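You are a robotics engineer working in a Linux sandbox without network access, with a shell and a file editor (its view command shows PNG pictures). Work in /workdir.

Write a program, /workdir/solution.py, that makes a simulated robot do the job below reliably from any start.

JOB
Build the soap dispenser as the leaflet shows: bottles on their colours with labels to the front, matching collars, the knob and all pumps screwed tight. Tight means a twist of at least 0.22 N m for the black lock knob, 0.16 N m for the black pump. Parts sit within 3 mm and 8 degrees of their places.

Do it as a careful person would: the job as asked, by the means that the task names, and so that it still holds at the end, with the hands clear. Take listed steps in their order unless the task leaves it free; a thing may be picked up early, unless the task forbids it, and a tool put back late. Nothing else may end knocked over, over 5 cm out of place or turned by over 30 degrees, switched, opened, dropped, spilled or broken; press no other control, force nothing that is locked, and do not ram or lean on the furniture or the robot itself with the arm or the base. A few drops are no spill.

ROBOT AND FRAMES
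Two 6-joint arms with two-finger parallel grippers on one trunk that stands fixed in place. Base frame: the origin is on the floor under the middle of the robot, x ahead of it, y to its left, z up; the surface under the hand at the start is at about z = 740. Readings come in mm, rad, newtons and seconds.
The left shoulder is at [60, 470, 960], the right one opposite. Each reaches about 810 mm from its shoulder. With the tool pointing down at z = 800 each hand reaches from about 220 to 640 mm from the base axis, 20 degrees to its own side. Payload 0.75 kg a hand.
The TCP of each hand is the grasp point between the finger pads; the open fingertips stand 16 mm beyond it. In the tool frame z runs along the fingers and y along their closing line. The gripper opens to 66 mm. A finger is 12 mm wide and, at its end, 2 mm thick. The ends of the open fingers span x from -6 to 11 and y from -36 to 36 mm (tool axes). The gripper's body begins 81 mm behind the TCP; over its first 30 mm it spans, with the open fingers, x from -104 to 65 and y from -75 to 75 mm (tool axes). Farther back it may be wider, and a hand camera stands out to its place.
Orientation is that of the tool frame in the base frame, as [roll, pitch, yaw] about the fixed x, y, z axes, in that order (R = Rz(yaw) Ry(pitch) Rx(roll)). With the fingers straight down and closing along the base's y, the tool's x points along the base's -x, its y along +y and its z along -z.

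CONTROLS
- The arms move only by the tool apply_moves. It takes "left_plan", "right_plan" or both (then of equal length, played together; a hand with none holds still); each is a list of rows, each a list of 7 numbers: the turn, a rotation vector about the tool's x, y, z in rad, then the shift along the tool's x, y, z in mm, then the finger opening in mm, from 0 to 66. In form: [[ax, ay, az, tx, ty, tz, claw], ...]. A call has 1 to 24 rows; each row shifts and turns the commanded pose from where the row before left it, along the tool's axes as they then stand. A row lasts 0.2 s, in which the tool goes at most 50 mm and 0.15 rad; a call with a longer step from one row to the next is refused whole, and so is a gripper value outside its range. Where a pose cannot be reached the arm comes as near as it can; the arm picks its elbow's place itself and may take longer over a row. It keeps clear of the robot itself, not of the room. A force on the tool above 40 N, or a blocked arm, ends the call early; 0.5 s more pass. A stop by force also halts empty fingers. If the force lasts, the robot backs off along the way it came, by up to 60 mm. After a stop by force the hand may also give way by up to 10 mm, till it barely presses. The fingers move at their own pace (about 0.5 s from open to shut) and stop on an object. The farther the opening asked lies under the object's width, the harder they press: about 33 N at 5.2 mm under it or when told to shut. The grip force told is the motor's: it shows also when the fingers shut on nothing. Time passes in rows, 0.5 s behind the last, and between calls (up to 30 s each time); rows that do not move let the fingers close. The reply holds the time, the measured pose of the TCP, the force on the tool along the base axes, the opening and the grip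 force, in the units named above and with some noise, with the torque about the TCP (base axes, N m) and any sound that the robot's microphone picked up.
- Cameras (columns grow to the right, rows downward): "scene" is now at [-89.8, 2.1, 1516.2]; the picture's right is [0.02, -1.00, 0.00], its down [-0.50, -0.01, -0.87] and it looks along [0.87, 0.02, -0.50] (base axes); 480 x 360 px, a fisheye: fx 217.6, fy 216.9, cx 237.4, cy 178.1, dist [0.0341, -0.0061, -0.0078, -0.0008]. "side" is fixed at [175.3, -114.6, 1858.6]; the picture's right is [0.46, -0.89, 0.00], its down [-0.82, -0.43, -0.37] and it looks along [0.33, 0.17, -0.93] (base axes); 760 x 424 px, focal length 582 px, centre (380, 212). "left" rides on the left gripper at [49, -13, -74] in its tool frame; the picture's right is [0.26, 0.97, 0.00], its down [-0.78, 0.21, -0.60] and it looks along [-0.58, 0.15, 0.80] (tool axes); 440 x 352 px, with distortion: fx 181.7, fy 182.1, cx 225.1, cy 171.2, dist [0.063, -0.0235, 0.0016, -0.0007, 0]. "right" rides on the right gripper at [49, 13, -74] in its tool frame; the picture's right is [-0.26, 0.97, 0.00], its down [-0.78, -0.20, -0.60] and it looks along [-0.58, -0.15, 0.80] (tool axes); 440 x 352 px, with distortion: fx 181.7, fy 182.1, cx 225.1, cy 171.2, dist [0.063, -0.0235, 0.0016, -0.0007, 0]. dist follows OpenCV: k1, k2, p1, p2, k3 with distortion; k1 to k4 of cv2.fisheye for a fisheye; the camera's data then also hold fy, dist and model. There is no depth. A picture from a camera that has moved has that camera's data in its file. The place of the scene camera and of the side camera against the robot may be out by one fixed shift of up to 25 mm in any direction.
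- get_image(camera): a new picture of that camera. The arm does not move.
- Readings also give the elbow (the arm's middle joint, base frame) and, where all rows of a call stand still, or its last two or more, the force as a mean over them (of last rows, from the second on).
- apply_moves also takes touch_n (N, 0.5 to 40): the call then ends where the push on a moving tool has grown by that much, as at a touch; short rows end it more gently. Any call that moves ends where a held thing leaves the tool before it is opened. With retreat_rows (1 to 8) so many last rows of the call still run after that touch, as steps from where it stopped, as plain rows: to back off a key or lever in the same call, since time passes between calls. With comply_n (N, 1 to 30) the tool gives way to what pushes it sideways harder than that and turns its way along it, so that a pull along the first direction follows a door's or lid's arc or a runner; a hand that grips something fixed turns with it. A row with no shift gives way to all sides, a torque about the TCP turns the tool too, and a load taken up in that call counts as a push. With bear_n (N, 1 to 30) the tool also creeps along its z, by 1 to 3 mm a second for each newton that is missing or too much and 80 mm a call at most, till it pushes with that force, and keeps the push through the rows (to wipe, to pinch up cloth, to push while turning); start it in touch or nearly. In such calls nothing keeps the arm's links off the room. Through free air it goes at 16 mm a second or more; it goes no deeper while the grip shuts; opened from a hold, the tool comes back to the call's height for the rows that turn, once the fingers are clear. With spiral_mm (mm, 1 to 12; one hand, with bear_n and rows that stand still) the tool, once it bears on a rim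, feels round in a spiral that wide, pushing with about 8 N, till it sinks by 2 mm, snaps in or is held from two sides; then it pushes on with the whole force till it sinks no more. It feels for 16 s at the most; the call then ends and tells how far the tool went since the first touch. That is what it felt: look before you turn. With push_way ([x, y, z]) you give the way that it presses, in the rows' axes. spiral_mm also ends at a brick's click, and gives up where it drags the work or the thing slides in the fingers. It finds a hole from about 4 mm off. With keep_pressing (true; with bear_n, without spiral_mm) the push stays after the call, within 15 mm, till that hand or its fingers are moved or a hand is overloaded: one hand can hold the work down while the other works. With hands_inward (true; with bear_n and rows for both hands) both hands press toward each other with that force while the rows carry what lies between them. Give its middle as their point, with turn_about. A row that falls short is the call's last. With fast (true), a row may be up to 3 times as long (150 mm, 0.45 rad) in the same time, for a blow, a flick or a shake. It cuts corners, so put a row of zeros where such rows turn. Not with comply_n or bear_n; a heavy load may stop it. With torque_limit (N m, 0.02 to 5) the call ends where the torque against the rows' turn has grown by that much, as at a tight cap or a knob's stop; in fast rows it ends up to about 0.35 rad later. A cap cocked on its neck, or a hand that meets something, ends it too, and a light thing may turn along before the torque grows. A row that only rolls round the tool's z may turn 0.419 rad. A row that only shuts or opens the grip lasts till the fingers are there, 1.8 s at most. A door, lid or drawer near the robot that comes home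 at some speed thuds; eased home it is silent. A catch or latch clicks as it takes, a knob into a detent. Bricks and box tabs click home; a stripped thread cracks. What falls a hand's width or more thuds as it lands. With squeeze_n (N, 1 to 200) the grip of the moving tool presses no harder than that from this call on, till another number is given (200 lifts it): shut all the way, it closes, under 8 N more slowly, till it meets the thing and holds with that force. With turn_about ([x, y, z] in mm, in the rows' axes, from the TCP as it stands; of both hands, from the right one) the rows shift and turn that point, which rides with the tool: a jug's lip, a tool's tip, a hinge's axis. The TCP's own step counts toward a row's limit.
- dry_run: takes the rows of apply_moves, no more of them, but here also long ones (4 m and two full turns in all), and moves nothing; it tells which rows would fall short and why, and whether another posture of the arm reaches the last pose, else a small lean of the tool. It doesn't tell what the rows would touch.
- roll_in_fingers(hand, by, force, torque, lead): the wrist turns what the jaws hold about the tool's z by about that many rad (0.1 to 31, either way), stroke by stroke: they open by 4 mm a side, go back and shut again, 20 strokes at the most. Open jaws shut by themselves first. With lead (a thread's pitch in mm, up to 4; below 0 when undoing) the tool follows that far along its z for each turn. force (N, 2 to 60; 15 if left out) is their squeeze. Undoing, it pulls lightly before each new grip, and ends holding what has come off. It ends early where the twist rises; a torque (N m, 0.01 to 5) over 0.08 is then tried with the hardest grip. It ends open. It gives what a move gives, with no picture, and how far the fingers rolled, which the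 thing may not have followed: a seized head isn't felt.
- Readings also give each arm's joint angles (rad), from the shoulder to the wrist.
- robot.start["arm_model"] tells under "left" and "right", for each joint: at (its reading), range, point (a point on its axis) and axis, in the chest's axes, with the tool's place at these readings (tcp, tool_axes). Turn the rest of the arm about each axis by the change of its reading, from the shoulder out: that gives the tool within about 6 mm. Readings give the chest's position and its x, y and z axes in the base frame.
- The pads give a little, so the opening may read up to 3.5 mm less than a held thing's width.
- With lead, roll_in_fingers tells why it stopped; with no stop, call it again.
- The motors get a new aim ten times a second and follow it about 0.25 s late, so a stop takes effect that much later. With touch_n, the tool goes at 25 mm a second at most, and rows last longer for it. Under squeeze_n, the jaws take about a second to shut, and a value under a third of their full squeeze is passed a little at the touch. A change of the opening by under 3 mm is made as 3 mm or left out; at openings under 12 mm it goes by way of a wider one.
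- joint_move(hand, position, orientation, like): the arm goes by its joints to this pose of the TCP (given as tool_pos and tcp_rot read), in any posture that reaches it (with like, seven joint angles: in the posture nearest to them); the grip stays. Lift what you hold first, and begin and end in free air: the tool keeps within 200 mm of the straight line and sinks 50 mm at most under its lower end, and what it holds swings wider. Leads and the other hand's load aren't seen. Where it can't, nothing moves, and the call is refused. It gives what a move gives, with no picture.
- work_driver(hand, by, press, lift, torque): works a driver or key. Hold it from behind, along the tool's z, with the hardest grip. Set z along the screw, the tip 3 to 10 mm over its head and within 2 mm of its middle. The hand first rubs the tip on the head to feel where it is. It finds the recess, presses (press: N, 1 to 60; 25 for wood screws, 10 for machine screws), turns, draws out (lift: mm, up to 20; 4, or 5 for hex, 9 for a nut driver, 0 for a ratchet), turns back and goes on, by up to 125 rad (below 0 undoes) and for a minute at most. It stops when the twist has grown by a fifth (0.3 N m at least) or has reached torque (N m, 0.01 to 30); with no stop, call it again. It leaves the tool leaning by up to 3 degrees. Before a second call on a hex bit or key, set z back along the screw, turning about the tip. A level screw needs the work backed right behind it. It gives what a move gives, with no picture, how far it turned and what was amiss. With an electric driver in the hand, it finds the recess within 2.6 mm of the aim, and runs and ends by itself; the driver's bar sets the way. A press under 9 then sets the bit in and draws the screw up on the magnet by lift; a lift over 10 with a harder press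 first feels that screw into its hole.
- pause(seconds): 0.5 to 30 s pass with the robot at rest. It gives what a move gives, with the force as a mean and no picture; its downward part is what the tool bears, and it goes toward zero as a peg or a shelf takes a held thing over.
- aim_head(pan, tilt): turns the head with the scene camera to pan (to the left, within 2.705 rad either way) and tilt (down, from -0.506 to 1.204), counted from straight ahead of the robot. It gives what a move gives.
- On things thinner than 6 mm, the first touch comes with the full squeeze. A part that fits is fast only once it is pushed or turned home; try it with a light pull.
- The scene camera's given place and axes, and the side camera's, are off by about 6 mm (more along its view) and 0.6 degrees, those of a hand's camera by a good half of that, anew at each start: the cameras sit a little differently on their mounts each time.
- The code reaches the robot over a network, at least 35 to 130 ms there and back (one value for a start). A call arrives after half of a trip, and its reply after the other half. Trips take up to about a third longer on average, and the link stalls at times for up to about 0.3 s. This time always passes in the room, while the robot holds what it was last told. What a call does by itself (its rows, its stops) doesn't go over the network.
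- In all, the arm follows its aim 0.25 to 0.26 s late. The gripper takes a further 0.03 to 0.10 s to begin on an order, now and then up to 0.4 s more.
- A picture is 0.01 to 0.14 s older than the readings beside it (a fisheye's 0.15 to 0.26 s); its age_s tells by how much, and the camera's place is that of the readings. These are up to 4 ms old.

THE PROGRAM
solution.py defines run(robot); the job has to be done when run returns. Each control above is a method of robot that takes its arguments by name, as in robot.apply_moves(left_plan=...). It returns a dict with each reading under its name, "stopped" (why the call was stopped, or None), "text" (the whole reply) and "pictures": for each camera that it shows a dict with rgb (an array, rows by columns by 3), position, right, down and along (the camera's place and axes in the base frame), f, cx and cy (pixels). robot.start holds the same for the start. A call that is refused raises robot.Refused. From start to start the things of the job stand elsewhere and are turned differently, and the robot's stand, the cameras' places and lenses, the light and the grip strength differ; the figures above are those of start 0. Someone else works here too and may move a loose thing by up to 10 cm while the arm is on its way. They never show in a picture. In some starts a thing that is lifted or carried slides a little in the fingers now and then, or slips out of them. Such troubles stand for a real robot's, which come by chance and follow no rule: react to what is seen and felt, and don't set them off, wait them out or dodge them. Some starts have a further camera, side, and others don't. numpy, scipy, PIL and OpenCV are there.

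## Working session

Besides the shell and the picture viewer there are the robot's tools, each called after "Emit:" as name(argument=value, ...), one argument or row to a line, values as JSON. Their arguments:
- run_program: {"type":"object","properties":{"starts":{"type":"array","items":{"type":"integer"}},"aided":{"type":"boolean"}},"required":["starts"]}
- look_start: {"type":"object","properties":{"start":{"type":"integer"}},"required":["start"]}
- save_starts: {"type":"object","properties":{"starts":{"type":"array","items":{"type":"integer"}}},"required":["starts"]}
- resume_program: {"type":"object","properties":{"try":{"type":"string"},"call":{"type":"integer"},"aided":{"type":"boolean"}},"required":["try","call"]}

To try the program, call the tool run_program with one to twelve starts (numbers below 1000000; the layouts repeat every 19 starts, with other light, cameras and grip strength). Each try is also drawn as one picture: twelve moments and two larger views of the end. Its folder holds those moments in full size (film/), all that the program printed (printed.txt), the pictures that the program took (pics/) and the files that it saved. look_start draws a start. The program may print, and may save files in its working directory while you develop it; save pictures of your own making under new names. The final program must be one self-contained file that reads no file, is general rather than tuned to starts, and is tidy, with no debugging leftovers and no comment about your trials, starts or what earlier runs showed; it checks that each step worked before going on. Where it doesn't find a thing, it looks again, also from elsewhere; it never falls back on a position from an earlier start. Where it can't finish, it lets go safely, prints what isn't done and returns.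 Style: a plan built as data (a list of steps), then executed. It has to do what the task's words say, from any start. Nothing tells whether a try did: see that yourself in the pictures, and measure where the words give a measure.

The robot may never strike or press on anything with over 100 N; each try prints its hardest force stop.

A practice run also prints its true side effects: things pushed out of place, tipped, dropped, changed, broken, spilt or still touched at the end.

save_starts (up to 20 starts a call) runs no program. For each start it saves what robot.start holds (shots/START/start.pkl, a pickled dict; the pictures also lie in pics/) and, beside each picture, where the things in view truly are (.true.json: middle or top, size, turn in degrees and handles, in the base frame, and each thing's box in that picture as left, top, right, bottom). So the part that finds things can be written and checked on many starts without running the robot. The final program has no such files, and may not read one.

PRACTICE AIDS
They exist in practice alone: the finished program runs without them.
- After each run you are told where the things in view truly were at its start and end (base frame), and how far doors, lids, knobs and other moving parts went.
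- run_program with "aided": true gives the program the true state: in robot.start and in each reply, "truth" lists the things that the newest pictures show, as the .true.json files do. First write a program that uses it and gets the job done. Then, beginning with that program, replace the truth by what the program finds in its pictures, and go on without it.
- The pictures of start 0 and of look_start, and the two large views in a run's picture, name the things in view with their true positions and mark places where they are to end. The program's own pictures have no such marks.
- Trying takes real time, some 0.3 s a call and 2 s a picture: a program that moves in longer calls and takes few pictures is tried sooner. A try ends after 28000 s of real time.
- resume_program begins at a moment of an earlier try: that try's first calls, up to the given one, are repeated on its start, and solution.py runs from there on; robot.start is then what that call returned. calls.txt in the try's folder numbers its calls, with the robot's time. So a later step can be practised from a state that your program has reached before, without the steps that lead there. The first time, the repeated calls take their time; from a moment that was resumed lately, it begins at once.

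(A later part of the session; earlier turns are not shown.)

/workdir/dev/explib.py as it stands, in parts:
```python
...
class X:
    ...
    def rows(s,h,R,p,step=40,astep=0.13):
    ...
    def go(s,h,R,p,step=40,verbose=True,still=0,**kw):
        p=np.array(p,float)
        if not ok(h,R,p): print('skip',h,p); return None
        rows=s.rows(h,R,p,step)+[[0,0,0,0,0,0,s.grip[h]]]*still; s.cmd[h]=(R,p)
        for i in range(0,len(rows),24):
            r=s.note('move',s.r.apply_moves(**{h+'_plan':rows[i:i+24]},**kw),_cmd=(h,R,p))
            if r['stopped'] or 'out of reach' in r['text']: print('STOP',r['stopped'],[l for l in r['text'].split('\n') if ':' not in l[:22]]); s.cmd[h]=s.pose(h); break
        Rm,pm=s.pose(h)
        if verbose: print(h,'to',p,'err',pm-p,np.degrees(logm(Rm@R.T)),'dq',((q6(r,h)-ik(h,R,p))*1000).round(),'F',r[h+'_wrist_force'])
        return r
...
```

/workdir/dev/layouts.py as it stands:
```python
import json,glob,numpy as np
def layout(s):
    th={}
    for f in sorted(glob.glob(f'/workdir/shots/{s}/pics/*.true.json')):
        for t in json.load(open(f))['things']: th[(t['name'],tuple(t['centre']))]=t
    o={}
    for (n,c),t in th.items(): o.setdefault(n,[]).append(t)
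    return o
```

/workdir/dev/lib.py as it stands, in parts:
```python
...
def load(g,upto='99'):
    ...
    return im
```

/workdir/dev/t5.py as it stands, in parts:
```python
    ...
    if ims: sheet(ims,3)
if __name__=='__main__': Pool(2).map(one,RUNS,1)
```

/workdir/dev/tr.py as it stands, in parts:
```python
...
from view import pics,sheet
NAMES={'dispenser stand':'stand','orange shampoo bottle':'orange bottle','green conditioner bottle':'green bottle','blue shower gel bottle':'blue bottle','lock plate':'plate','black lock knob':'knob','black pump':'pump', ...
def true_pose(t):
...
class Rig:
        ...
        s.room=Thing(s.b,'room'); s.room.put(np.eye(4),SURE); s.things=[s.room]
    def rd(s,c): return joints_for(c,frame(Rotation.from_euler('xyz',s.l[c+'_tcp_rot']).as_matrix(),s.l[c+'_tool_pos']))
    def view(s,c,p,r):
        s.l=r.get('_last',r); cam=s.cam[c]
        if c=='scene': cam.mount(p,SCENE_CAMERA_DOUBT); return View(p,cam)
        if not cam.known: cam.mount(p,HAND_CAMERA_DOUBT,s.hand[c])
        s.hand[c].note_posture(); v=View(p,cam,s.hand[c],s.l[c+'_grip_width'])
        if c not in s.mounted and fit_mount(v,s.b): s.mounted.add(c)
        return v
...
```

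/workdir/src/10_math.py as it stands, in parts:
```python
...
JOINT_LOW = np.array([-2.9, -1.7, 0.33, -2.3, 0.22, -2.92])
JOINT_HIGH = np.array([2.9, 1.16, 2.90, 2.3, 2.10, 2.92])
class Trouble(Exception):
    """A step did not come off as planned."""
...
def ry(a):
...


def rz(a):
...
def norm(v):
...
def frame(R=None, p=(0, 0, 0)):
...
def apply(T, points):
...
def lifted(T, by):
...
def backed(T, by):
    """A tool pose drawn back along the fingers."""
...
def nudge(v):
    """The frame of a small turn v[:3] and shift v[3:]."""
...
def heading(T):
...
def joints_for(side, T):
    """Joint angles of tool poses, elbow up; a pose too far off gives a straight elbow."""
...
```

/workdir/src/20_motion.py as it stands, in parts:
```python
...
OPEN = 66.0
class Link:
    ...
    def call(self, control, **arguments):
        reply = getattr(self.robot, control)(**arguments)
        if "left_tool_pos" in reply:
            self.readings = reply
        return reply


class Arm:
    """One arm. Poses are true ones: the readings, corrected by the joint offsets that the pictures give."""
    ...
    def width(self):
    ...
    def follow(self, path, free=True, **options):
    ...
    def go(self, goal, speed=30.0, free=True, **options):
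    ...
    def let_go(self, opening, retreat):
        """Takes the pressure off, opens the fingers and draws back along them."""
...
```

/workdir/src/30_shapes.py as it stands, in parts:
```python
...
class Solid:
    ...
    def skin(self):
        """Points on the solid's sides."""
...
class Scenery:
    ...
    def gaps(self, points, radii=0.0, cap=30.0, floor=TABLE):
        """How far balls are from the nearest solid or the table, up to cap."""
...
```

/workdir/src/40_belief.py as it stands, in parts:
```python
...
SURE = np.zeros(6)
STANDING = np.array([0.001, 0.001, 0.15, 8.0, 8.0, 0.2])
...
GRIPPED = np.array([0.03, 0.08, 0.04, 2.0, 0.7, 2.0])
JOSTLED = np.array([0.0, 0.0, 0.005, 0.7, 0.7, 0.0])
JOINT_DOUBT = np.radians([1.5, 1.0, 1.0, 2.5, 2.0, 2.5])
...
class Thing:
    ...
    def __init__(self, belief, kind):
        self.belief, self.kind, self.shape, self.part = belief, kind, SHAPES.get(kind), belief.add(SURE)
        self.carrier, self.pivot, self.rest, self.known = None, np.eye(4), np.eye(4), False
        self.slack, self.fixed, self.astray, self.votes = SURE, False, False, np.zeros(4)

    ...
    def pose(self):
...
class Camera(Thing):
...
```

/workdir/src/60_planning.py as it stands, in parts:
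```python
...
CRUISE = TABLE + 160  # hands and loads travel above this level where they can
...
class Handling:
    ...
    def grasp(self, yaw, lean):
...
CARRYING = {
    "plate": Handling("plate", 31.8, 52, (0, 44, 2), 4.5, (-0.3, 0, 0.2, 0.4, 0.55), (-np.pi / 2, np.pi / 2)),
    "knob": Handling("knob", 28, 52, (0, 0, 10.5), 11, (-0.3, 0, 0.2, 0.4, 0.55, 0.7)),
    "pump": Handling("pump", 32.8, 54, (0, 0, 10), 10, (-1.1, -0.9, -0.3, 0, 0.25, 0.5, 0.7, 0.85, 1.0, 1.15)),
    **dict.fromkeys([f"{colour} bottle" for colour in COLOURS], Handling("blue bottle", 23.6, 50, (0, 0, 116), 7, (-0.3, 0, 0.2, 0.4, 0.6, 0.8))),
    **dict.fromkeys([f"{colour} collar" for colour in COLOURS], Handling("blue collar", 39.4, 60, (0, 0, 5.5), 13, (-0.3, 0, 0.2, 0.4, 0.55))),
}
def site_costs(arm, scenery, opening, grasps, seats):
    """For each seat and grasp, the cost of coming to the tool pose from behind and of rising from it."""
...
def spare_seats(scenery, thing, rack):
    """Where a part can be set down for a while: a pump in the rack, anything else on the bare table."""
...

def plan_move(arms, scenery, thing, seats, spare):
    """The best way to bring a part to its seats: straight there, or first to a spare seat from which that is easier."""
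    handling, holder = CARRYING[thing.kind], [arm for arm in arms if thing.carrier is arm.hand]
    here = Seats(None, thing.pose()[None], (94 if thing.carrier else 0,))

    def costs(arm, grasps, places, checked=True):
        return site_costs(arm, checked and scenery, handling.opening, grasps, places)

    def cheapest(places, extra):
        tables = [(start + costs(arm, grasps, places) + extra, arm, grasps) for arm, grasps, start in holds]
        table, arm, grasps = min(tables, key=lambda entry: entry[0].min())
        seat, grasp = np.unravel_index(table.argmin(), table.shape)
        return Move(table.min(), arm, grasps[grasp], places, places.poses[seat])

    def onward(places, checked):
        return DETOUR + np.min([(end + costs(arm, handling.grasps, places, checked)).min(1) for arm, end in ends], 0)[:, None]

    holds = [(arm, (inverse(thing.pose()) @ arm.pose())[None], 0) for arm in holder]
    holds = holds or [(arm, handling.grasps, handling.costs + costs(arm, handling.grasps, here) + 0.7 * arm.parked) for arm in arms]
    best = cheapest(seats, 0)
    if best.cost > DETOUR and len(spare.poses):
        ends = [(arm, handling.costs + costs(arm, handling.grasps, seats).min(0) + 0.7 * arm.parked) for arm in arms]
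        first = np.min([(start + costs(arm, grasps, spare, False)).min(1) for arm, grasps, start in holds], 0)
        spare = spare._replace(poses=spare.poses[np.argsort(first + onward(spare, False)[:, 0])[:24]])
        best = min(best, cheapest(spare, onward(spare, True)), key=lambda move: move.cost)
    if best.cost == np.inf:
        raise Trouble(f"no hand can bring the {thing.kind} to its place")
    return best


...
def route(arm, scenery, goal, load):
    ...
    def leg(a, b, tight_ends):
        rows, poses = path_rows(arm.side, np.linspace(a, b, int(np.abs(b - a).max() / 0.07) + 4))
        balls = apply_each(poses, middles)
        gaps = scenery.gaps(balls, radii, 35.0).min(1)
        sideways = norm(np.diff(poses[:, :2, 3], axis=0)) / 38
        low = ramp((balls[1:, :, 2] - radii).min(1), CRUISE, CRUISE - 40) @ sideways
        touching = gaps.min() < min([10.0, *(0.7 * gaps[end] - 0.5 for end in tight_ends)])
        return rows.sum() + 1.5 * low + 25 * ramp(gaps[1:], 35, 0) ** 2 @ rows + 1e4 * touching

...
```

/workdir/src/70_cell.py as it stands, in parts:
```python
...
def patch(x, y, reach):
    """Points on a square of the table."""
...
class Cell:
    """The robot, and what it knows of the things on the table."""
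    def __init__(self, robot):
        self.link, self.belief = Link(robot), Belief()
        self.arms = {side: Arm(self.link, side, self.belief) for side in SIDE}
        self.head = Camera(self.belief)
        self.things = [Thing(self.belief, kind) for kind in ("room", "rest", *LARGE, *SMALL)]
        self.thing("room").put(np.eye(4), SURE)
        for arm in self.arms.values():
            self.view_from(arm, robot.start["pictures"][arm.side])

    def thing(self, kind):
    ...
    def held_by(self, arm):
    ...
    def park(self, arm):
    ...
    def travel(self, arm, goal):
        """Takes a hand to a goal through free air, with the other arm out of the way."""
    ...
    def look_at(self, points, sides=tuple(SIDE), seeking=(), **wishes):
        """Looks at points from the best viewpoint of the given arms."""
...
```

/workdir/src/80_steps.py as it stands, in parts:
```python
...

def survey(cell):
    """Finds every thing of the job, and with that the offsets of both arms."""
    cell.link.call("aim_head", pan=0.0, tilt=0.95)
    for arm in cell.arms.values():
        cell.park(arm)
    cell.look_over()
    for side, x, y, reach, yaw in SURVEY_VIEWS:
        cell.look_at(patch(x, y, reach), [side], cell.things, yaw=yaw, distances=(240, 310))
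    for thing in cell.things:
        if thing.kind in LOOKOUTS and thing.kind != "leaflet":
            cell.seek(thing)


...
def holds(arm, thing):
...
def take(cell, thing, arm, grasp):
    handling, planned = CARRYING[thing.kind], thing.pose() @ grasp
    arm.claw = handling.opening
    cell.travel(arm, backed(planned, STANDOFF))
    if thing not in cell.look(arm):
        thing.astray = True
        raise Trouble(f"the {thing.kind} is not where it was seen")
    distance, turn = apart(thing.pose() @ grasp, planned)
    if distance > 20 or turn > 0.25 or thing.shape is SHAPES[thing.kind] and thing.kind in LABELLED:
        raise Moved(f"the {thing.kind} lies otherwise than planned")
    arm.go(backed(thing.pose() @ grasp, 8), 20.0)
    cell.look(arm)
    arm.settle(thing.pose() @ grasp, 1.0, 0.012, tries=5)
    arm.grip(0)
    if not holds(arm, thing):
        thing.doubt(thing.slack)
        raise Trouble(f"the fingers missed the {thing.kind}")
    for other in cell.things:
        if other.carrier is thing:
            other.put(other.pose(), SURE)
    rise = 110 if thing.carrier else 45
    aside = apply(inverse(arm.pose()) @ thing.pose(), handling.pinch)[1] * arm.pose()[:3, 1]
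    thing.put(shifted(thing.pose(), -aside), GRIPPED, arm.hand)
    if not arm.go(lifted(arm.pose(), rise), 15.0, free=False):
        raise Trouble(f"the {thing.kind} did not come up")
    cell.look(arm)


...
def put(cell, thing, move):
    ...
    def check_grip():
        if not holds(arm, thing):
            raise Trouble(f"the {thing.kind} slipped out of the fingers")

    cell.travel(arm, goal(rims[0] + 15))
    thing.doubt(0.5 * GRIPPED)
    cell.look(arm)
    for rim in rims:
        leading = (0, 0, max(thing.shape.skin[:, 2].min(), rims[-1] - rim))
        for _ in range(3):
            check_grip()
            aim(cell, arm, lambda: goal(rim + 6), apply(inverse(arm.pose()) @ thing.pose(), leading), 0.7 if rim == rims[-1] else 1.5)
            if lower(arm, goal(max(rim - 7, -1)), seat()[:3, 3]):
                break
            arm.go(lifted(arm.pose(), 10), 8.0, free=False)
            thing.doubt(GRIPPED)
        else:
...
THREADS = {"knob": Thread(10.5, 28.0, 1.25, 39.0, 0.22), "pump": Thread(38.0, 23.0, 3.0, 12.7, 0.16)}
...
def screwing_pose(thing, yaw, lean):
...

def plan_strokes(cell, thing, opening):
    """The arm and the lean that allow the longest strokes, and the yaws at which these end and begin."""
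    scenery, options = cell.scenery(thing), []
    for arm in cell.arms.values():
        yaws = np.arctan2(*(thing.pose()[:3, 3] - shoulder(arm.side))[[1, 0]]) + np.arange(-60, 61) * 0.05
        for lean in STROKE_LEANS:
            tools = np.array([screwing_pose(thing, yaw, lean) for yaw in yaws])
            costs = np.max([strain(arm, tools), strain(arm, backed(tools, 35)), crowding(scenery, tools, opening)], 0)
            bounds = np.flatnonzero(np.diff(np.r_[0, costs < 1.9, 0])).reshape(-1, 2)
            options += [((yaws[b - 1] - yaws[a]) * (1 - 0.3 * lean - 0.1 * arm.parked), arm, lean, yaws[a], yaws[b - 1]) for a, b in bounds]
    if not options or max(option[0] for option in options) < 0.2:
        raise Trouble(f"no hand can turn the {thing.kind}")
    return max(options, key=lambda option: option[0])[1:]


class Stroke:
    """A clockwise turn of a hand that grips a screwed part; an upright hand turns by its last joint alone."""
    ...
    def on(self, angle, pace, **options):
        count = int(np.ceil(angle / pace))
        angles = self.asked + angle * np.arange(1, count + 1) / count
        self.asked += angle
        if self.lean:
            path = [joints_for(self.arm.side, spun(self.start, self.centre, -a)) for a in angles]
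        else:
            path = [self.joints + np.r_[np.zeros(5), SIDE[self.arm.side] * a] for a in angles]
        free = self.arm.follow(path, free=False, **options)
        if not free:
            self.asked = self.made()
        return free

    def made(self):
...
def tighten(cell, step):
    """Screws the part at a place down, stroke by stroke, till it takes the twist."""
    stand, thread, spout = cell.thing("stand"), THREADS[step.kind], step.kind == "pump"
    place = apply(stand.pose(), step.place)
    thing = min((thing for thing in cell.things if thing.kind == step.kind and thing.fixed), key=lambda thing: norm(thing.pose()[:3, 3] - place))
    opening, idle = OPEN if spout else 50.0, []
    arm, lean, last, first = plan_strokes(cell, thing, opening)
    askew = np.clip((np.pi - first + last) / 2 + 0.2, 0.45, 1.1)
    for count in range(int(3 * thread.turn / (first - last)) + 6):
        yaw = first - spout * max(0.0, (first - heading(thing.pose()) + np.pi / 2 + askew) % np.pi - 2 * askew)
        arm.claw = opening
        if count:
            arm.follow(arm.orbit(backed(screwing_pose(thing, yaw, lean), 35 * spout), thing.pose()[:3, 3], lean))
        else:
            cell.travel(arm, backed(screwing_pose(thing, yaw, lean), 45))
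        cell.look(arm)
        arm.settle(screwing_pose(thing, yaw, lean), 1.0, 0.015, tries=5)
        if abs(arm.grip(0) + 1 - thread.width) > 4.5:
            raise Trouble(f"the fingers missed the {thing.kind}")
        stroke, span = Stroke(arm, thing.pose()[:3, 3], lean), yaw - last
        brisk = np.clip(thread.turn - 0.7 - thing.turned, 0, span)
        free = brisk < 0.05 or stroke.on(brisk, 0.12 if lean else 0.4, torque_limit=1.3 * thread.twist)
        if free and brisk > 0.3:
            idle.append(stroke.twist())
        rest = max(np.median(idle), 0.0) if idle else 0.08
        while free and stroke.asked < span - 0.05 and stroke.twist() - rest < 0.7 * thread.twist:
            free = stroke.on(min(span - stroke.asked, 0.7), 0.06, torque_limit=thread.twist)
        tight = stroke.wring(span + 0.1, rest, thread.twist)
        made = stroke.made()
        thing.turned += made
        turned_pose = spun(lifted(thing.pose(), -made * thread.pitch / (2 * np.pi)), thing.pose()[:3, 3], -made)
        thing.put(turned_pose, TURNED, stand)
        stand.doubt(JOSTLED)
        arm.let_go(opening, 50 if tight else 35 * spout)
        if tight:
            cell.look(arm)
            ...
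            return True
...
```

```bash
cd /workdir && python3 - <<'E'
p='src/80_steps.py'; s=open(p).read()
s=s.replace('''def survey(cell):''','''SURVEY_VIEWS = [("right", 470, -540, 0.0), ("right", 330, -300, 1.2), ("right", 500, -280, -0.6), ("right", 380, -70, 0.3),
                ("left", 300, 330, 0.6), ("left", 500, 300, -0.9), ("left", 340, 60, 1.2), ("left", 480, 60, 0.0)]


def survey(cell):''')
s=s.replace('''    for side, x, y, reach, yaw in SURVEY_VIEWS:
        cell.look_at(patch(x, y, reach), [side]''','''    for side, x, y, yaw in SURVEY_VIEWS:
        cell.look_at(patch(x, y, 130), [side]''')
s=s.replace("raise Moved(","raise Trouble(")
s=s.replace("leading = (0, 0, max(thing.shape.skin[:, 2].min(), rims[-1] - rim))","leading = (0, 0, rims[-1] - rim)")
s=s.replace('''        count = int(np.ceil(angle / pace))
        angles''','''        count = int(abs(angle) / pace - 1e-6) + 1
        angles''')
s=s.replace('''    for count in range(int(3 * thread.turn / (first - last)) + 6):
        yaw = first''','''    pace, stopped_at = 0.12 if lean else 0.4, None
    for _ in range(int(3 * thread.turn / (first - last)) + 6):
        yaw = first''')
s=s.replace('''        if count:
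            arm.follow(arm.orbit(backed(screwing_pose(thing, yaw, lean), 35 * spout), thing.pose()[:3, 3], lean))
        else:
            cell.travel(arm, backed(screwing_pose(thing, yaw, lean), 45))
''','''        if stopped_at is None:
            cell.travel(arm, backed(screwing_pose(thing, yaw, lean), 45))
        else:
            Stroke(arm, thing.pose()[:3, 3], lean).on(stopped_at - yaw, pace)
''')
s=s.replace("stroke.on(brisk, 0.12 if lean else 0.4,","stroke.on(brisk, pace,")
s=s.replace('''        thing.turned += made
''','''        thing.turned, stopped_at = thing.turned + made, yaw - made
''')
open(p,'w').write(s)
p='src/40_belief.py'; s=open(p).read()
s=s.replace("JOSTLED =","TURNED = np.array([0.008, 0.008, 0.2, 0.5, 0.5, 0.6])\nJOSTLED =")
s=s.replace("self.slack, self.fixed, self.astray, self.votes = SURE, False, False, np.zeros(4)","self.slack, self.fixed, self.astray, self.votes, self.turned = SURE, False, False, np.zeros(4), 0.0")
open(p,'w').write(s)
p='src/60_planning.py'; s=open(p).read()
s=s.replace("touching = gaps.min() < min([10.0, *(0.7 * gaps[end] - 0.5 for end in tight_ends)])","touching = gaps.min() < min([10.0, *(gaps[end] - 0.3 * abs(gaps[end]) - 0.5 for end in tight_ends)])")
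open(p,'w').write(s)
p='src/70_cell.py'; s=open(p).read()
s=s.replace("        self.head = Camera(self.belief)\n","        self.head, self.tried = Camera(self.belief), None\n")
open(p,'w').write(s)
E
cat > src/90_run.py <<'E'


# ---------------------------------------------------------------- the job

Step = namedtuple("Step", "action kind place rims words")
ATTEMPTS = 8


def build_plan(stand):
    """The leaflet's steps in its order; each arm starts with the pocket that is farthest from it."""
    rightward = sorted(COLOURS, key=lambda colour: -apply(stand.pose(), (POCKET_X[colour], 0, 0))[1])
    plan = [Step(fit_part, f"{colour} bottle", (POCKET_X[colour], POCKET_Y, FLOOR), (15,), f"stand the {colour} bottle on its colour")
            for colour in reversed(rightward)]
    plan += [Step(fit_part, "plate", (0, POCKET_Y, SHOULDERS), (27,), "lay the lock plate over the necks"),
             Step(fit_part, "knob", (0, POST_Y, STUD_TOP - 6), (6,), "set the lock knob on the post"),
             Step(tighten, "knob", (0, POST_Y, PLATE_TOP), (), "screw the lock knob tight")]
    plan += [Step(fit_part, f"{colour} collar", (POCKET_X[colour], POCKET_Y, PLATE_TOP), (23,), f"put the {colour} collar on its bottle")
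             for colour in reversed(rightward)]
    for colour in rightward:
        neck = (POCKET_X[colour], POCKET_Y, NECK_TOP - 8)
        plan += [Step(fit_part, "pump", neck, (102, 31, 8), f"set a pump into the {colour} bottle"),
                 Step(tighten, "pump", neck, (), f"screw the pump of the {colour} bottle tight")]
    return plan


def recover(cell):
    """After trouble: notes what has left the fingers, and takes the hand out of its tight spot."""
    if cell.tried:
        cell.tried[0].shunned.append(cell.tried[1])
    for arm in cell.arms.values():
        held = cell.held_by(arm)
        if held and holds(arm, held):
            bottom = apply(held.pose(), held.shape.skin)[:, 2].min()
            arm.go(lifted(arm.pose(), np.clip(TABLE + 150 - bottom, 10, 120)), 12.0, free=False)
            continue
        if held:
            held.put(frame(rz(heading(held.pose())), np.r_[held.pose()[:2, 3], TABLE]), STANDING)
            held.astray = True
        if not arm.parked:
            arm.let_go(arm.claw or min(arm.width() + 24, OPEN), 50 if arm.pose()[2, 3] < CRUISE + 30 else 0)


def perform(cell, step):
    for _ in range(ATTEMPTS):
        cell.tried = None
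        try:
            if step.action(cell, step):
                return
        except Trouble as trouble:
            print(f"While trying to {step.words}: {trouble}.")
            recover(cell)
    raise Trouble(f"it was not possible to {step.words}")


def finish(cell):
    """Sets down what a hand still holds, and takes both hands away."""
    for arm in cell.arms.values():
        held = cell.held_by(arm)
        if held:
            scenery = cell.scenery()
            spare = spare_seats(scenery, held, cell.thing("rack"))
            put(cell, held, plan_move([arm], scenery, held, spare, spare))
        cell.park(arm)


def run(robot):
    cell, plan = Cell(robot), None
    try:
        survey(cell)
        plan = build_plan(cell.thing("stand"))
        while plan:
            perform(cell, plan[0])
            plan.pop(0)
        print("The dispenser is built.")
    except (Trouble, robot.Refused) as trouble:
        print(f"Giving up: {trouble}. Not done:", "; ".join(step.words for step in plan) if plan else "the whole job")
    try:
        finish(cell)
    except (Trouble, robot.Refused) as trouble:
        print(f"The hands could not be cleared: {trouble}.")
E
cat > dev/fake.py <<'E'
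# kinematic check of planning and step logic on the true layouts, without physics or pictures
import os; os.environ['OMP_NUM_THREADS']=os.environ['OPENBLAS_NUM_THREADS']='1'
from lib import *; load(globals(),'99')
from layouts import layout
NAMES={'dispenser stand':'stand','orange shampoo bottle':'orange bottle','green conditioner bottle':'green bottle','blue shower gel bottle':'blue bottle','lock plate':'plate','black lock knob':'knob','black pump':'pump','oak plate rest':'rest','oak pump rack':'rack'}
def true_pose(t):
    k=NAMES.get(t['name'],t['name']); R=rz(np.radians(t['yaw'])); c=np.array(t['centre'],float)
    off={'plate':[0,21.5,2],'pump':[0,-9,-25]}.get(k,[0,0,t['size'][2]/2])
    return k,frame(R,c-R@off)
class Fake:
    class Refused(Exception): pass
    def __init__(s,n):
        s.start=pickle.load(open(f'/workdir/shots/{n}/start.pkl','rb')); s.r=dict(s.start); s.t=0; s.calls=0; s.pics=0; s.cell=None; s.worst=99; s.room=9
    def aim_head(s,**k): return s.r
    def apply_moves(s,left_plan=None,right_plan=None,**o):
        side='left' if left_plan else 'right'; rows=left_plan or right_plan; r=s.r=dict(s.r); a=s.cell.arms[side]; T=a.command.copy()
        assert len(rows)<=24
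        for row in rows:
            roll=norm(np.array(row[3:6]))<1e-9 and norm(np.array(row[:2]))<1e-9
            assert norm(np.array(row[3:6]))<=50 and norm(np.array(row[:3]))<=(0.419 if roll else 0.15),row
            T=T@nudge(np.array(row[:6])); q=joints_for(side,T); room=np.minimum(q-JOINT_LOW,JOINT_HIGH-q)
            if room.min()<-0.02: print('    LIMIT',side,q)
        s.t+=0.2*len(rows)+0.6; s.calls+=1
        r[side+'_tool_pos']=T[:3,3]; r[side+'_tcp_rot']=Rotation.from_matrix(T[:3,:3]).as_euler('xyz'); r['text']=''; r['stopped']=None
        r[side+'_grip_width']=rows[-1][6] or s.width; r[side+'_wrist_force']=[0,0,0]
        r[side+'_moment']=[0,0,0]
        return r
def world(n):
    out=[]
    for name,ts in layout(n).items():
        for t in ts:
            k,T=true_pose(t)
            if k in SHAPES: out.append((k,T,t))
    return out
WORLD=pickle.load(open('/workdir/dev/worlds.pkl','rb')) if os.path.exists('/workdir/dev/worlds.pkl') else {}
def one(n,verbose=True):
    rb=Fake(n); cell=Cell(rb); rb.cell=cell; cell.belief.state[:]=0
    for a in cell.arms.values(): a.slide*=0
    Arm.learn_friction=lambda s,b:None
    for k,T,inrack in sorted(WORLD[n],key=lambda e:e[0]!='rack'):
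        t=next(t for t in cell.things if t.kind==k and not t.known); t.put(T,STANDING,cell.thing('rack') if inrack else None)
        if k in LABELLED: t.shape=LABELLED[k]
    def look(arm,seeking=()): rb.pics+=1; rb.t+=0.15; return cell.things
    cell.look=look; cell.look_over=lambda:None
    g=globals(); log=[]
    def pm(arms,scenery,thing,seats,spare):
        t=time.time(); m=PM(arms,scenery,thing,seats,spare); rb.width=CARRYING[thing.kind].width
        if not isinstance(thing.carrier,Calibration):
            lean=np.arccos(-m.grasp[2,2])*np.sign(-m.grasp[2,0])
            log.append(f"{thing.kind[:2]}{thing.kind.split()[-1][:2] if ' ' in thing.kind else ''}:{m.arm.side[0].upper()}{m.cost:.1f}/{lean:.1f}{'*' if m.seats is not seats else ''}")
        rb.plan=max(getattr(rb,'plan',0),time.time()-t)
        return m
    def ps(cell,thing,opening):
        o=PS(cell,thing,opening); log.append(f"[{o[0].side[0].upper()} lean {o[1]} span {o[3]-o[2]:.1f}]"); rb.width=THREADS[thing.kind].width
        Stroke.twist=lambda s:max(0,thing.turned+s.made()-THREADS[thing.kind].turn)*2
        return o
    g['plan_move'],g['plan_strokes'],g['Cell']=pm,ps,lambda robot:cell
    try: run(rb)
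    finally: g['plan_move'],g['plan_strokes'],g['Cell']=PM,PS,CELL
    print(n,' '.join(log),f'| t {rb.t:.0f} calls {rb.calls} pics {rb.pics} plan {rb.plan:.1f}s',flush=True)
PM,PS,CELL=plan_move,plan_strokes,Cell
if __name__=='__main__':
    for n in eval(sys.argv[1]): one(n)
E
cat > dev/worlds.py <<'E'
import fake
from fake import *
W={}
for n in range(19):
    seen={}
    import json,os
    ts=[t for m in (n,n+19) for L in layout(m).values() for t in L]
    for run in glob.glob(f'/workdir/runs/024_start{n}'):
        ts+=[x for _,r in pickle.load(open(run+'/log.pkl','rb')) for x in r.get('truth') or []]
    out=[]
    for t in ts:
        k,T=true_pose(t)
        if k not in SHAPES or any(k==o[0] and norm(np.array(t['centre'])-o[3]['centre'])<25 for o in out): continue
        if k=='pump' and t['tilt']>45:
            best=None
            T=None
        out.append([k,T,k=='pump' and t['tilt']<45,t])
    print(n,sorted(k for k,*_ in out if k in('pump','rack','leaflet','rest','knob')),len(out),[ (o[3]['centre'],o[3]['yaw'],o[3]['foot_top_z']) for o in out if o[1] is None],[(o[3]['centre'],o[3]['yaw']) for o in out if o[0]=='rack'])
    W[n]=out
pickle.dump(W,open('/workdir/dev/worlds_raw.pkl','wb'))
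E
cd dev && python3 worlds.py
```

```text
0 ['knob', 'leaflet', 'pump', 'pump', 'pump', 'rack', 'rest'] 15 [([511.0, -213.0, 754.0], -90.0, [731.0, 776.0]), ([557.0, -442.0, 758.0], -105.0, [736.0, 781.0])] [([535.0, -323.0, 794.0], -82.0)]
1 ['knob', 'leaflet', 'pump', 'pump', 'pump', 'rack', 'rest'] 15 [([534.0, -632.0, 754.0], -116.0, [731.0, 776.0])] [([577.0, -485.0, 794.0], -100.0)]
2 ['knob', 'leaflet', 'pump', 'pump', 'pump', 'rack', 'rest'] 15 [] [([426.0, -495.0, 794.0], -104.0)]
3 ['knob', 'leaflet', 'pump', 'pump', 'pump', 'rack', 'rest'] 15 [([483.0, -552.0, 754.0], 6.0, [731.0, 776.0])] [([518.0, -437.0, 794.0], -100.0)]
4 ['knob', 'leaflet', 'pump', 'pump', 'pump', 'rack', 'rest'] 15 [] [([420.0, -347.0, 794.0], -90.0)]
5 ['knob', 'leaflet', 'pump', 'pump', 'pump', 'rack', 'rest'] 15 [([523.0, -535.0, 754.0], 40.0, [731.0, 776.0])] [([549.0, -390.0, 794.0], -99.0)]
6 ['knob', 'leaflet', 'pump', 'pump', 'pump', 'rack', 'rest'] 15 [([467.0, -513.0, 754.0], 8.0, [731.0, 776.0])] [([499.0, -374.0, 794.0], -97.0)]
7 ['knob', 'pump', 'pump', 'pump', 'rack', 'rest'] 14 [] [([460.0, -375.0, 794.0], -118.0)]
8 ['knob', 'leaflet', 'pump', 'pump', 'pump', 'rack', 'rest'] 15 [([458.0, -276.0, 749.0], -125.0, [714.0, 785.0])] [([454.0, -395.0, 794.0], -87.0)]
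9 ['knob', 'leaflet', 'pump', 'pump', 'pump', 'rack', 'rest'] 15 [([517.0, -503.0, 754.0], -116.0, [731.0, 776.0])] [([465.0, -346.0, 794.0], -69.0)]
10 ['knob', 'leaflet', 'pump', 'pump', 'pump', 'rack', 'rest'] 15 [] [([426.0, -387.0, 794.0], -100.0)]
11 ['knob', 'leaflet', 'pump', 'pump', 'pump', 'rack', 'rest'] 15 [([502.0, -637.0, 754.0], -115.0, [731.0, 776.0])] [([489.0, -425.0, 794.0], -76.0)]
12 ['knob', 'leaflet', 'pump', 'pump', 'pump', 'rack', 'rest'] 15 [([531.0, -460.0, 754.0], -131.0, [731.0, 776.0])] [([611.0, -334.0, 794.0], -117.0)]
13 ['knob', 'leaflet', 'pump', 'pump', 'pump', 'rack', 'rest'] 15 [] [([478.0, -377.0, 794.0], -78.0)]
14 ['knob', 'pump', 'pump', 'pump', 'rack', 'rest'] 14 [([474.0, -487.0, 754.0], 44.0, [731.0, 776.0])] [([493.0, -348.0, 794.0], -104.0)]
15 ['knob', 'leaflet', 'pump', 'pump', 'pump', 'rack', 'rest'] 15 [([469.0, -313.0, 754.0], -91.0, [731.0, 776.0])] [([463.0, -431.0, 794.0], -89.0)]
16 ['knob', 'leaflet', 'pump', 'pump', 'pump', 'rack', 'rest'] 15 [] [([516.0, -377.0, 794.0], -98.0)]
17 ['knob', 'pump', 'pump', 'pump', 'rack', 'rest'] 14 [([536.0, -473.0, 754.0], -114.0, [731.0, 776.0])] [([517.0, -297.0, 794.0], -85.0)]
18 ['knob', 'leaflet', 'pump', 'pump', 'pump', 'rack', 'rest'] 15 [([573.0, -459.0, 754.0], -103.0, [731.0, 776.0])] [([618.0, -326.0, 794.0], -109.0)]
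```

```bash
cd /workdir/dev && cat > /tmp/w.py <<'E'
import sys; sys.path.insert(0,'/workdir/dev')
from fake import *
W=pickle.load(open('/workdir/dev/worlds_raw.pkl','rb')); out={}
for n,L in W.items():
    o=[]
    for k,T,inr,t in L:
        if T is None:
            print(n,t)
            R=rz(np.radians(t['yaw']-90))@ry(np.pi/2)@rz(0.37 if n%2 else 2.77); T=frame(R,t['centre']-R@[0,-9,-25]); T[2,3]=756.4
        o.append((k,T,inr))
    out[n]=o
pickle.dump(out,open('/workdir/dev/worlds.pkl','wb'))
E
python3 /tmp/w.py | cut -c1-200; time timeout 500 python3 fake.py "[4]"
```

```text
0 {'name': 'black pump', 'centre': [511.0, -213.0, 754.0], 'size': [33.0, 50.0, 138.0], 'yaw': -90.0, 'tilt': 90, 'foot_top_z': [731.0, 776.0], 'box': [485, 265, 519, 337]}
0 {'name': 'black pump', 'centre': [557.0, -442.0, 758.0], 'size': [33.0, 50.0, 138.0], 'yaw': -105.0, 'tilt': 90, 'foot_top_z': [736.0, 781.0], 'box': [614, 298, 662, 365]}
1 {'name': 'black pump', 'centre': [534.0, -632.0, 754.0], 'size': [33.0, 50.0, 138.0], 'yaw': -116.0, 'tilt': 90, 'foot_top_z': [731.0, 776.0], 'box': [195, 102, 246, 124]}
3 {'name': 'black pump', 'centre': [483.0, -552.0, 754.0], 'size': [33.0, 50.0, 138.0], 'yaw': 6.0, 'tilt': 90, 'foot_top_z': [731.0, 776.0], 'box': [356, 337, 372, 389]}
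5 {'name': 'black pump', 'centre': [523.0, -535.0, 754.0], 'size': [33.0, 50.0, 138.0], 'yaw': 40.0, 'tilt': 90, 'foot_top_z': [731.0, 776.0], 'box': [352, 333, 379, 374]}
6 {'name': 'black pump', 'centre': [467.0, -513.0, 754.0], 'size': [33.0, 50.0, 138.0], 'yaw': 8.0, 'tilt': 90, 'foot_top_z': [731.0, 776.0], 'box': [484, 347, 532, 400]}
8 {'name': 'black pump', 'centre': [458.0, -276.0, 749.0], 'size': [33.0, 50.0, 138.0], 'yaw': -125.0, 'tilt': 83, 'foot_top_z': [714.0, 785.0], 'box': [374, 263, 411, 305]}
9 {'name': 'black pump', 'centre': [517.0, -503.0, 754.0], 'size': [33.0, 50.0, 138.0], 'yaw': -116.0, 'tilt': 90, 'foot_top_z': [731.0, 776.0], 'box': [197, 310, 216, 375]}
11 {'name': 'black pump', 'centre': [502.0, -637.0, 754.0], 'size': [33.0, 50.0, 138.0], 'yaw': -115.0, 'tilt': 90, 'foot_top_z': [731.0, 776.0], 'box': [430, 350, 476, 370]}
12 {'name': 'black pump', 'centre': [531.0, -460.0, 754.0], 'size': [33.0, 50.0, 138.0], 'yaw': -131.0, 'tilt': 90, 'foot_top_z': [731.0, 776.0], 'box': [567, 357, 637, 383]}
14 {'name': 'black pump', 'centre': [474.0, -487.0, 754.0], 'size': [33.0, 50.0, 138.0], 'yaw': 44.0, 'tilt': 90, 'foot_top_z': [731.0, 776.0], 'box': [509, 326, 566, 348]}
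15 {'name': 'black pump', 'centre': [469.0, -313.0, 754.0], 'size': [33.0, 50.0, 138.0], 'yaw': -91.0, 'tilt': 90, 'foot_top_z': [731.0, 776.0], 'box': [494, 271, 546, 343]}
17 {'name': 'black pump', 'centre': [536.0, -473.0, 754.0], 'size': [33.0, 50.0, 138.0], 'yaw': -114.0, 'tilt': 90, 'foot_top_z': [731.0, 776.0], 'box': [540, 207, 571, 256]}
18 {'name': 'black pump', 'centre': [573.0, -459.0, 754.0], 'size': [33.0, 50.0, 138.0], 'yaw': -103.0, 'tilt': 90, 'foot_top_z': [731.0, 776.0], 'box': [307, 336, 350, 372]}
While trying to lay the lock plate over the necks: no hand can bring the plate to its place.
While trying to lay the lock plate over the necks: no hand can bring the plate to its place.
While trying to lay the lock plate over the necks: no hand can bring the plate to its place.
While trying to lay the lock plate over the necks: no hand can bring the plate to its place.
While trying to lay the lock plate over the necks: no hand can bring the plate to its place.
While trying to lay the lock plate over the necks: no hand can bring the plate to its place.
While trying to lay the lock plate over the necks: no hand can bring the plate to its place.
While trying to lay the lock plate over the necks: no hand can bring the plate to its place.
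Giving up: it was not possible to lay the lock plate over the necks. Not done: lay the lock plate over the necks; set the lock knob on the post; screw the lock knob tight; put the blue collar on its bottle; put the green collar on its bottle; put the orange collar on its bottle; set a pump into the orange bottle; screw the pump of the orange bottle tight; set a pump into the green bottle; screw the pump of the green bottle tight; set a pump into the blue bottle; screw the pump of the blue bottle tight
4 blbo:L3.2/0.0* blbo:L0.7/0.6 grbo:L0.2/0.2 orbo:L0.1/0.0 | t 153 calls 85 pics 32 plan 0.6s
real	0m4.255s
user	0m3.744s
sys	0m0.125s
```

```bash
cd /workdir/dev && cat > /tmp/d.py <<'E'
import sys; sys.path.insert(0,'/workdir/dev')
import fake
from fake import *
def pm(arms,scenery,thing,seats,spare):
    if thing.kind=='plate':
        h=CARRYING['plate']; print(h.costs, thing.pose(), seats.carrier.pose())
        for a in arms:
            for S in (Seats(None,thing.pose()[None],(0,)),seats):
                print(a.side,site_costs(a,None,52,h.grasps,S),site_costs(a,scenery,52,h.grasps,S))
        raise SystemExit
    return P(arms,scenery,thing,seats,spare)
P=fake.PM; fake.PM=pm; one(4)
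E
python3 /tmp/d.py
```

```text
[0.5  0.5  0.   0.   0.2  0.2  0.4  0.4  0.55 0.55] [[  0.05   1.     0.   190.53]
 [ -1.     0.05   0.    -9.13]
 [  0.     0.     1.   754.  ]
 [  0.     0.     0.     1.  ]] [[  0.09   1.     0.   407.  ]
 [ -1.     0.09   0.   -18.  ]
 [  0.     0.     1.   740.  ]
 [  0.     0.     0.     1.  ]]
left [[0.   0.09 0.   0.   0.03 0.   0.19 0.   0.59 0.  ]] [[ inf  inf 1.97  inf 0.04  inf 0.2   inf 3.54  inf]]
left [[1.65  inf  inf  inf  inf  inf  inf 0.78  inf 0.2 ]] [[1.65  inf  inf  inf  inf  inf  inf 0.81  inf 0.36]]
right [[0.   0.05 0.   0.   0.   0.   0.14 0.   0.57 0.  ]] [[ inf  inf 1.97  inf 0.02  inf 0.15  inf 3.52  inf]]
right [[0.    inf  inf  inf  inf 0.22  inf 0.    inf 0.  ]] [[0.    inf  inf  inf  inf 0.22  inf 0.03  inf 0.16]]
```

```bash
cd /workdir/dev && grep -n -i "plate" m*.py | cut -c1-330; cd ../runs; for r in 012 013 014 015; do echo == $r; cut -c1-230 ${r}_start4/printed.txt | head -24; done
```

```text
m3.py:11:        P=k.F('lock plate')@frame(p=off); D=S@frame(p=[0,-16,110])
m3.py:13:        a.grip(50); jgo(a,frame(pointing(0),[260,-200,960])); jgo(a,lifted(g,150)); print(to(a,lifted(g,30)),to(a,g)); a.grip(0); st(a,'grip'); a.go(shifted(g,[25,0,25]),8); st(a,'lift'); print(k.tell('lock plate')); k.pic('right','held')
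m3.py:14:        a.go(shifted(g,[25,0,145])); print(k.tell('lock plate')); jgo(a,lifted(D@G,42)); k.pic('right','over');k.pic('side'); print(k.tell('lock plate'))
m3.py:15:        align(k,a,'lock plate',D,34,off=off); k.pic('right','near'); print('calls',k.n)
m3.py:18:            a.go(lifted(g,dz),3,free=False); st(a,'down'); print(k.tell('lock plate'))
m3.py:19:            if a.pose()[2,3]-g[2,3]-dz>4 and dz>-35: wiggle(a,lifted(g,dz),0,1.5); st(a,'wiggle'); print(k.tell('lock plate'))
m3.py:21:        release(a,50); back(a,40); print(k.tell('lock plate'),k.n); k.pic('right','placed')
m4.py:6:        PF=lambda: k.F('lock plate')@frame(p=off)
m4.py:9:        a.go(shifted(g,[75,0,-4]),5,free=False); st(a); print(k.tell('lock plate'),k.tell('rest')); release(a,50); back(a,30); print(k.tell('lock plate'),k.tell('rest'))
m4.py:11:            g=PF()@frame(pointing(yaw,lean),p); a.grip(w); jgo(a,lifted(g,40)); to(a,lifted(g,20)); to(a,g); k.pic('right','pre'); a.grip(0); st(a,'grip'); a.go(lifted(g,70),15); st(a,'up'); print(yaw,lean,p,k.tell('lock plate')); k.pic('right','held')
m4.py:12:            a.go(shifted(g,[0,-40,70]),40); a.go(lifted(g,70),40); print('    shaken',k.tell('lock plate'))
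m4.py:13:            a.go(lifted(g,15),15); to(a,lifted(g,3)); a.go(lifted(g,-2),free=False); release(a,w); a.go(lifted(a.pose(),40)); print('    down',k.tell('lock plate'),k.tell('rest'))
mech.py:41:        dy=wrap(heading(D)-heading(B)) if 'bottle' in name or 'plate' in name or 'gel' in name or 'sham' in name or 'cond' in name else 0
== 012
   >> right hand out of reach, approached as far as the arm can: row 1 (row 1: the arm would meet the robot's body; short by 4.0 mm and 0.0 rad)
(True, 7) (False, 1)
grip #18 [229.3  -6.4 772.7] F [-1.5, -3.2, 16.0] Mz -0.02 w 0.0
lift #19 [226.7  -9.2 778.5] F [0.1, 0.5, -4.7] Mz 0.04 w 0.0
lock plate [214.0, 17.0, 756.0] yaw -87.0 tilt 0 z [754.0, 758.0]
lock plate [214.0, 17.0, 756.0] yaw -87.0 tilt 0 z [754.0, 758.0]
lock plate [214.0, 17.0, 756.0] yaw -87.0 tilt 0 z [754.0, 758.0]
  align lock plate [214.0, 17.0, 756.0] yaw -87.0 tilt 0 z [754.0, 758.0] err [169.5 -45.2 130. ] 1.9999999999999774
Traceback (most recent call last):
  File "solution.py", line 362, in run
    align(k,a,'lock plate',D,34,off=off); k.pic('right','near')
    ~~~~~^^^^^^^^^^^^^^^^^^^^^^^^^^^^^^^
  File "solution.py", line 350, in align
    P=apply(B,off); goal=frame(p=P+e)@frame(rz(dy))@frame(p=-P)@a.pose(); to(a,goal)
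                                                                          ~~^^^^^^^^
  File "solution.py", line 338, in to
    assert within_limits(joints_for(a.side,goal)),(joints_for(a.side,goal),goal)
           ~~~~~~~~~~~~~^^^^^^^^^^^^^^^^^^^^^^^^^
AssertionError: (array([ 0.7,  1. ,  0.2, -0. ,  2. ,  0.5]), array([[  -1. ,   -0.1,   -0. ,  569.5],
       [  -0.1,    1. ,   -0. ,  -65.5],
== 013
[120. -50. 900.] [0, 0, -5.0] -> [120. -50. 845.] right hand would fall short: row 12, 13, 14, 15, 16, 17, 18, 19, 20, 21, 22, 23, 24 (row 12: the arm would meet the robot's body; short by 3.0 mm and 0.0 rad; no clear po
[160. -50. 900.] [0, 0, -5.0] -> [160. -50. 840.] right hand would fall short: row 13, 14, 15, 16, 17, 18, 19, 20, 21, 22, 23, 24 (row 13: the arm would meet the robot's body; short by 8.0 mm and 0.0 rad; no clear postur
[290. -50. 765.] [-5.0, 0, 0] -> [230. -50. 765.] right hand would fall short: row 13, 14, 15, 16, 17, 18, 19, 20, 21, 22, 23, 24 (row 13: the arm would meet the robot's body; short by 5.0 mm and 0.0 rad; no clear postur
[290. -50. 765.] [-5.0, 0, 0] -> [195. -50. 765.] right hand would fall short: row 20, 21, 22, 23, 24 (row 20: the arm would meet the robot's body; short by 7.0 mm and 0.0 rad; no clear posture reaches the last pose from
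[290. -50. 780.] [-5.0, 0, 0] -> [195. -50. 780.] right hand would fall short: row 20, 21, 22, 23, 24 (row 20: the arm would meet the robot's body; short by 7.0 mm and 0.0 rad; no clear posture reaches the last pose from
[290. -50. 765.] [-5.0, 0, 0] -> [185. -50. 765.] right hand would fall short: row 22, 23, 24 (row 22: the arm would meet the robot's body; short by 7.0 mm and 0.0 rad; no clear posture reaches the last pose from here)
[350. -50. 765.] [-5.0, 0, 0] -> [255. -50. 765.] right hand would fall short: row 20, 21, 22, 23, 24 (row 20: the arm would meet the robot's body; short by 7.0 mm and 0.0 rad; no clear posture reaches the last pose from
[390. -50. 765.] [-5.0, 0, 0] -> None 
[290. -50. 765.] [-5.0, 0, 0] -> [220. -50. 765.] right hand would fall short: row 15, 16, 17, 18, 19, 20, 21, 22, 23, 24 (row 15: the arm would meet the robot's body; short by 6.0 mm and 0.0 rad; no clear posture reache
[ 290. -300.  765.] [-5.0, 0, 0] -> [ 195. -300.  765.] right hand would fall short: row 20, 21, 22, 23, 24 (row 20: the arm would meet the robot's body; short by 7.0 mm and 0.0 rad; no clear posture reaches the last pose from
[ 340. -470.  765.] [-5.0, 0, 0] -> [ 225. -470.  765.] right hand would fall short: row 24 (row 24: the arm would meet the robot's body; short by 5.0 mm and 0.0 rad; no clear posture reaches the last pose from here; it does w
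(False, 8) (True, 6)
grip #24 [234.9  -5.9 765.5] F [-1.3, -5.2, 2.3] Mz -0.04 w 31.6
lift #25 [234.   -7.5 792.9] F [0.9, 4.2, -7.1] Mz 0.01 w 31.6
lock plate [211.0, -9.0, 779.0] yaw -87.0 tilt 12 z [766.0, 792.0]
lock plate [218.0, -9.0, 888.0] yaw -88.0 tilt 39 z [854.0, 922.0]
lock plate [384.0, -22.0, 889.0] yaw -86.0 tilt 39 z [857.0, 922.0]
  align lock plate [384.0, -22.0, 889.0] yaw -86.0 tilt 39 z [857.0, 922.0] err [-0.5 -5.8 -3. ] 0.9999999999999887
  align lock plate [381.0, -29.0, 899.0] yaw -84.0 tilt 13 z [884.0, 914.0] err [  2.4   1.9 -13. ] -0.9999999999999887
  align lock plate [384.0, -28.0, 886.0] yaw -85.0 tilt 11 z [875.0, 898.0] err [-0.5  0.6  0. ] 0.0
down #43 [406.5 -22.5 884.6] F [2.7, 2.0, 4.2] Mz 0.02 w 31.6
lock plate [384.0, -26.0, 877.0] yaw -85.0 tilt 5 z [869.0, 884.0]
down #45 [408.3 -22.4 876.9] F [-1.3, -3.4, 16.5] Mz -0.02 w 31.6
lock plate [384.0, -26.0, 874.0] yaw -85.0 tilt 8 z [865.0, 883.0]
== 014
 #17 [304.5   1.4 766.1] F [-6.9, -6.9, 6.8] Mz 0.02 w 31.6
lock plate [280.0, -1.0, 756.0] yaw -87.0 tilt 1 z [753.0, 759.0] rest [256.0, -4.0, 747.0] yaw -86.0 tilt 0 z [740.0, 754.0]
lock plate [280.0, 0.0, 756.0] yaw -87.0 tilt 0 z [754.0, 758.0] rest [256.0, -4.0, 747.0] yaw -86.0 tilt 0 z [740.0, 754.0]
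grip #36 [300.    0.8 757.5] F [4.6, 8.0, 0.2] Mz 0.01 w 29.2
up #37 [296.7  -1.3 823.1] F [0.1, 0.3, -5.1] Mz 0.01 w 29.2
1.5707963267948966 0 [0, 42, 4] lock plate [277.0, -3.0, 822.0] yaw -87.0 tilt 1 z [818.0, 826.0]
    shaken lock plate [282.0, -2.0, 826.0] yaw -87.0 tilt 0 z [824.0, 828.0]
    down lock plate [281.0, 1.0, 756.0] yaw -87.0 tilt 0 z [754.0, 758.0] rest [256.0, -4.0, 747.0] yaw -86.0 tilt 0 z [740.0, 754.0]
grip #61 [300.8   2.4 761.4] F [0.0, 0.8, 3.7] Mz 0.0 w 31.6
up #62 [300.9   1.5 829.2] F [0.3, 1.0, -5.2] Mz 0.01 w 31.6
1.5707963267948966 0 [0, 41, 8] lock plate [281.0, -1.0, 824.0] yaw -87.0 tilt 0 z [821.0, 827.0]
    shaken lock plate [282.0, 0.0, 828.0] yaw -87.0 tilt 0 z [825.0, 830.0]
    down lock plate [280.0, 2.0, 756.0] yaw -87.0 tilt 0 z [754.0, 758.0] rest [255.0, -5.0, 747.0] yaw -86.0 tilt 0 z [740.0, 754.0]
grip #89 [298.    1.8 757.5] F [1.4, 2.4, 5.7] Mz -0.09 w 30.0
up #90 [298.6  -0.5 827.3] F [0.8, 1.3, -5.3] Mz 0.08 w 30.0
1.5707963267948966 0.3 [0, 40, 6] lock plate [281.0, -2.0, 826.0] yaw -88.0 tilt 1 z [823.0, 829.0]
    shaken lock plate [280.0, 3.0, 827.0] yaw -87.0 tilt 0 z [825.0, 830.0]
    down lock plate [280.0, 2.0, 756.0] yaw -88.0 tilt 0 z [754.0, 758.0] rest [255.0, -6.0, 747.0] yaw -86.0 tilt 0 z [740.0, 754.0]
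grip #120 [299.6   1.8 759.4] F [0.0, 1.6, 4.0] Mz -0.08 w 31.2
up #121 [299.4   0.7 827.1] F [1.7, 1.7, -6.0] Mz 0.1 w 31.2
1.5707963267948966 0.55 [0, 40, 6] lock plate [280.0, 0.0, 824.0] yaw -88.0 tilt 1 z [820.0, 828.0]
    shaken lock plate [278.0, 2.0, 823.0] yaw -88.0 tilt 1 z [820.0, 827.0]
    down lock plate [279.0, 2.0, 756.0] yaw -88.0 tilt 0 z [754.0, 758.0] rest [254.0, -7.0, 747.0] yaw -86.0 tilt 0 z [740.0, 754.0]
grip #144 [258.4 -25.5 765.2] F [-0.7, -1.4, 4.4] Mz 0.0 w 53.4
== 015
(True, 2) (False, 8)
grip #18 [234.1  -9.3 757.8] F [1.1, 2.8, -0.1] Mz 0.03 w 29.6
lift #19 [257.4  -8.6 779.1] F [0.1, 0.3, -5.9] Mz -0.06 w 29.6
lock plate [235.0, -10.0, 777.0] yaw -87.0 tilt 1 z [774.0, 781.0]
lock plate [238.0, -7.0, 903.0] yaw -88.0 tilt 0 z [900.0, 905.0]
lock plate [382.0, -30.0, 895.0] yaw -86.0 tilt 0 z [893.0, 897.0]
  align lock plate [382.0, -30.0, 895.0] yaw -86.0 tilt 0 z [893.0, 897.0] err [ 0.5  2.1 -9. ] 0.9999999999999887
  align lock plate [383.0, -28.0, 886.0] yaw -84.0 tilt 0 z [883.0, 889.0] err [-0.6  0.9  0. ] -0.9999999999999887
  align lock plate [382.0, -28.0, 886.0] yaw -85.0 tilt 1 z [883.0, 890.0] err [0.5 0.5 0. ] 0.0
calls 33
down #34 [403.  -24.2 878.6] F [-4.3, -6.7, -0.3] Mz 0.04 w 29.6
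lock plate [381.0, -28.0, 876.0] yaw -86.0 tilt 0 z [874.0, 878.0]
down #35 [404.1 -23.7 873.6] F [2.1, 2.7, 1.4] Mz 0.0 w 29.6
lock plate [382.0, -27.0, 871.0] yaw -86.0 tilt 1 z [867.0, 874.0]
down #36 [403.  -23.4 865.6] F [1.3, 0.9, 0.9] Mz 0.05 w 29.6
lock plate [381.0, -27.0, 863.0] yaw -86.0 tilt 1 z [860.0, 866.0]
down #37 [404.2 -23.3 860.6] F [-2.9, -4.0, 0.5] Mz 0.01 w 29.6
lock plate [382.0, -27.0, 858.0] yaw -86.0 tilt 1 z [854.0, 861.0]
down #38 [404.7 -23.3 856.3] F [0.2, 0.0, 3.0] Mz -0.04 w 29.6
lock plate [382.0, -27.0, 853.0] yaw -86.0 tilt 1 z [850.0, 857.0]
lock plate [382.0, -28.0, 852.0] yaw -86.0 tilt 0 z [850.0, 854.0] 42
green cond [361.0, -30.0, 813.0] yaw -85.0 tilt 0 z [750.0, 877.0]
blue shower [368.0, -114.0, 813.0] yaw -85.0 tilt 0 z [750.0, 877.0]
orange sham [353.0, 55.0, 813.0] yaw -85.0 tilt 0 z [750.0, 877.0]
```

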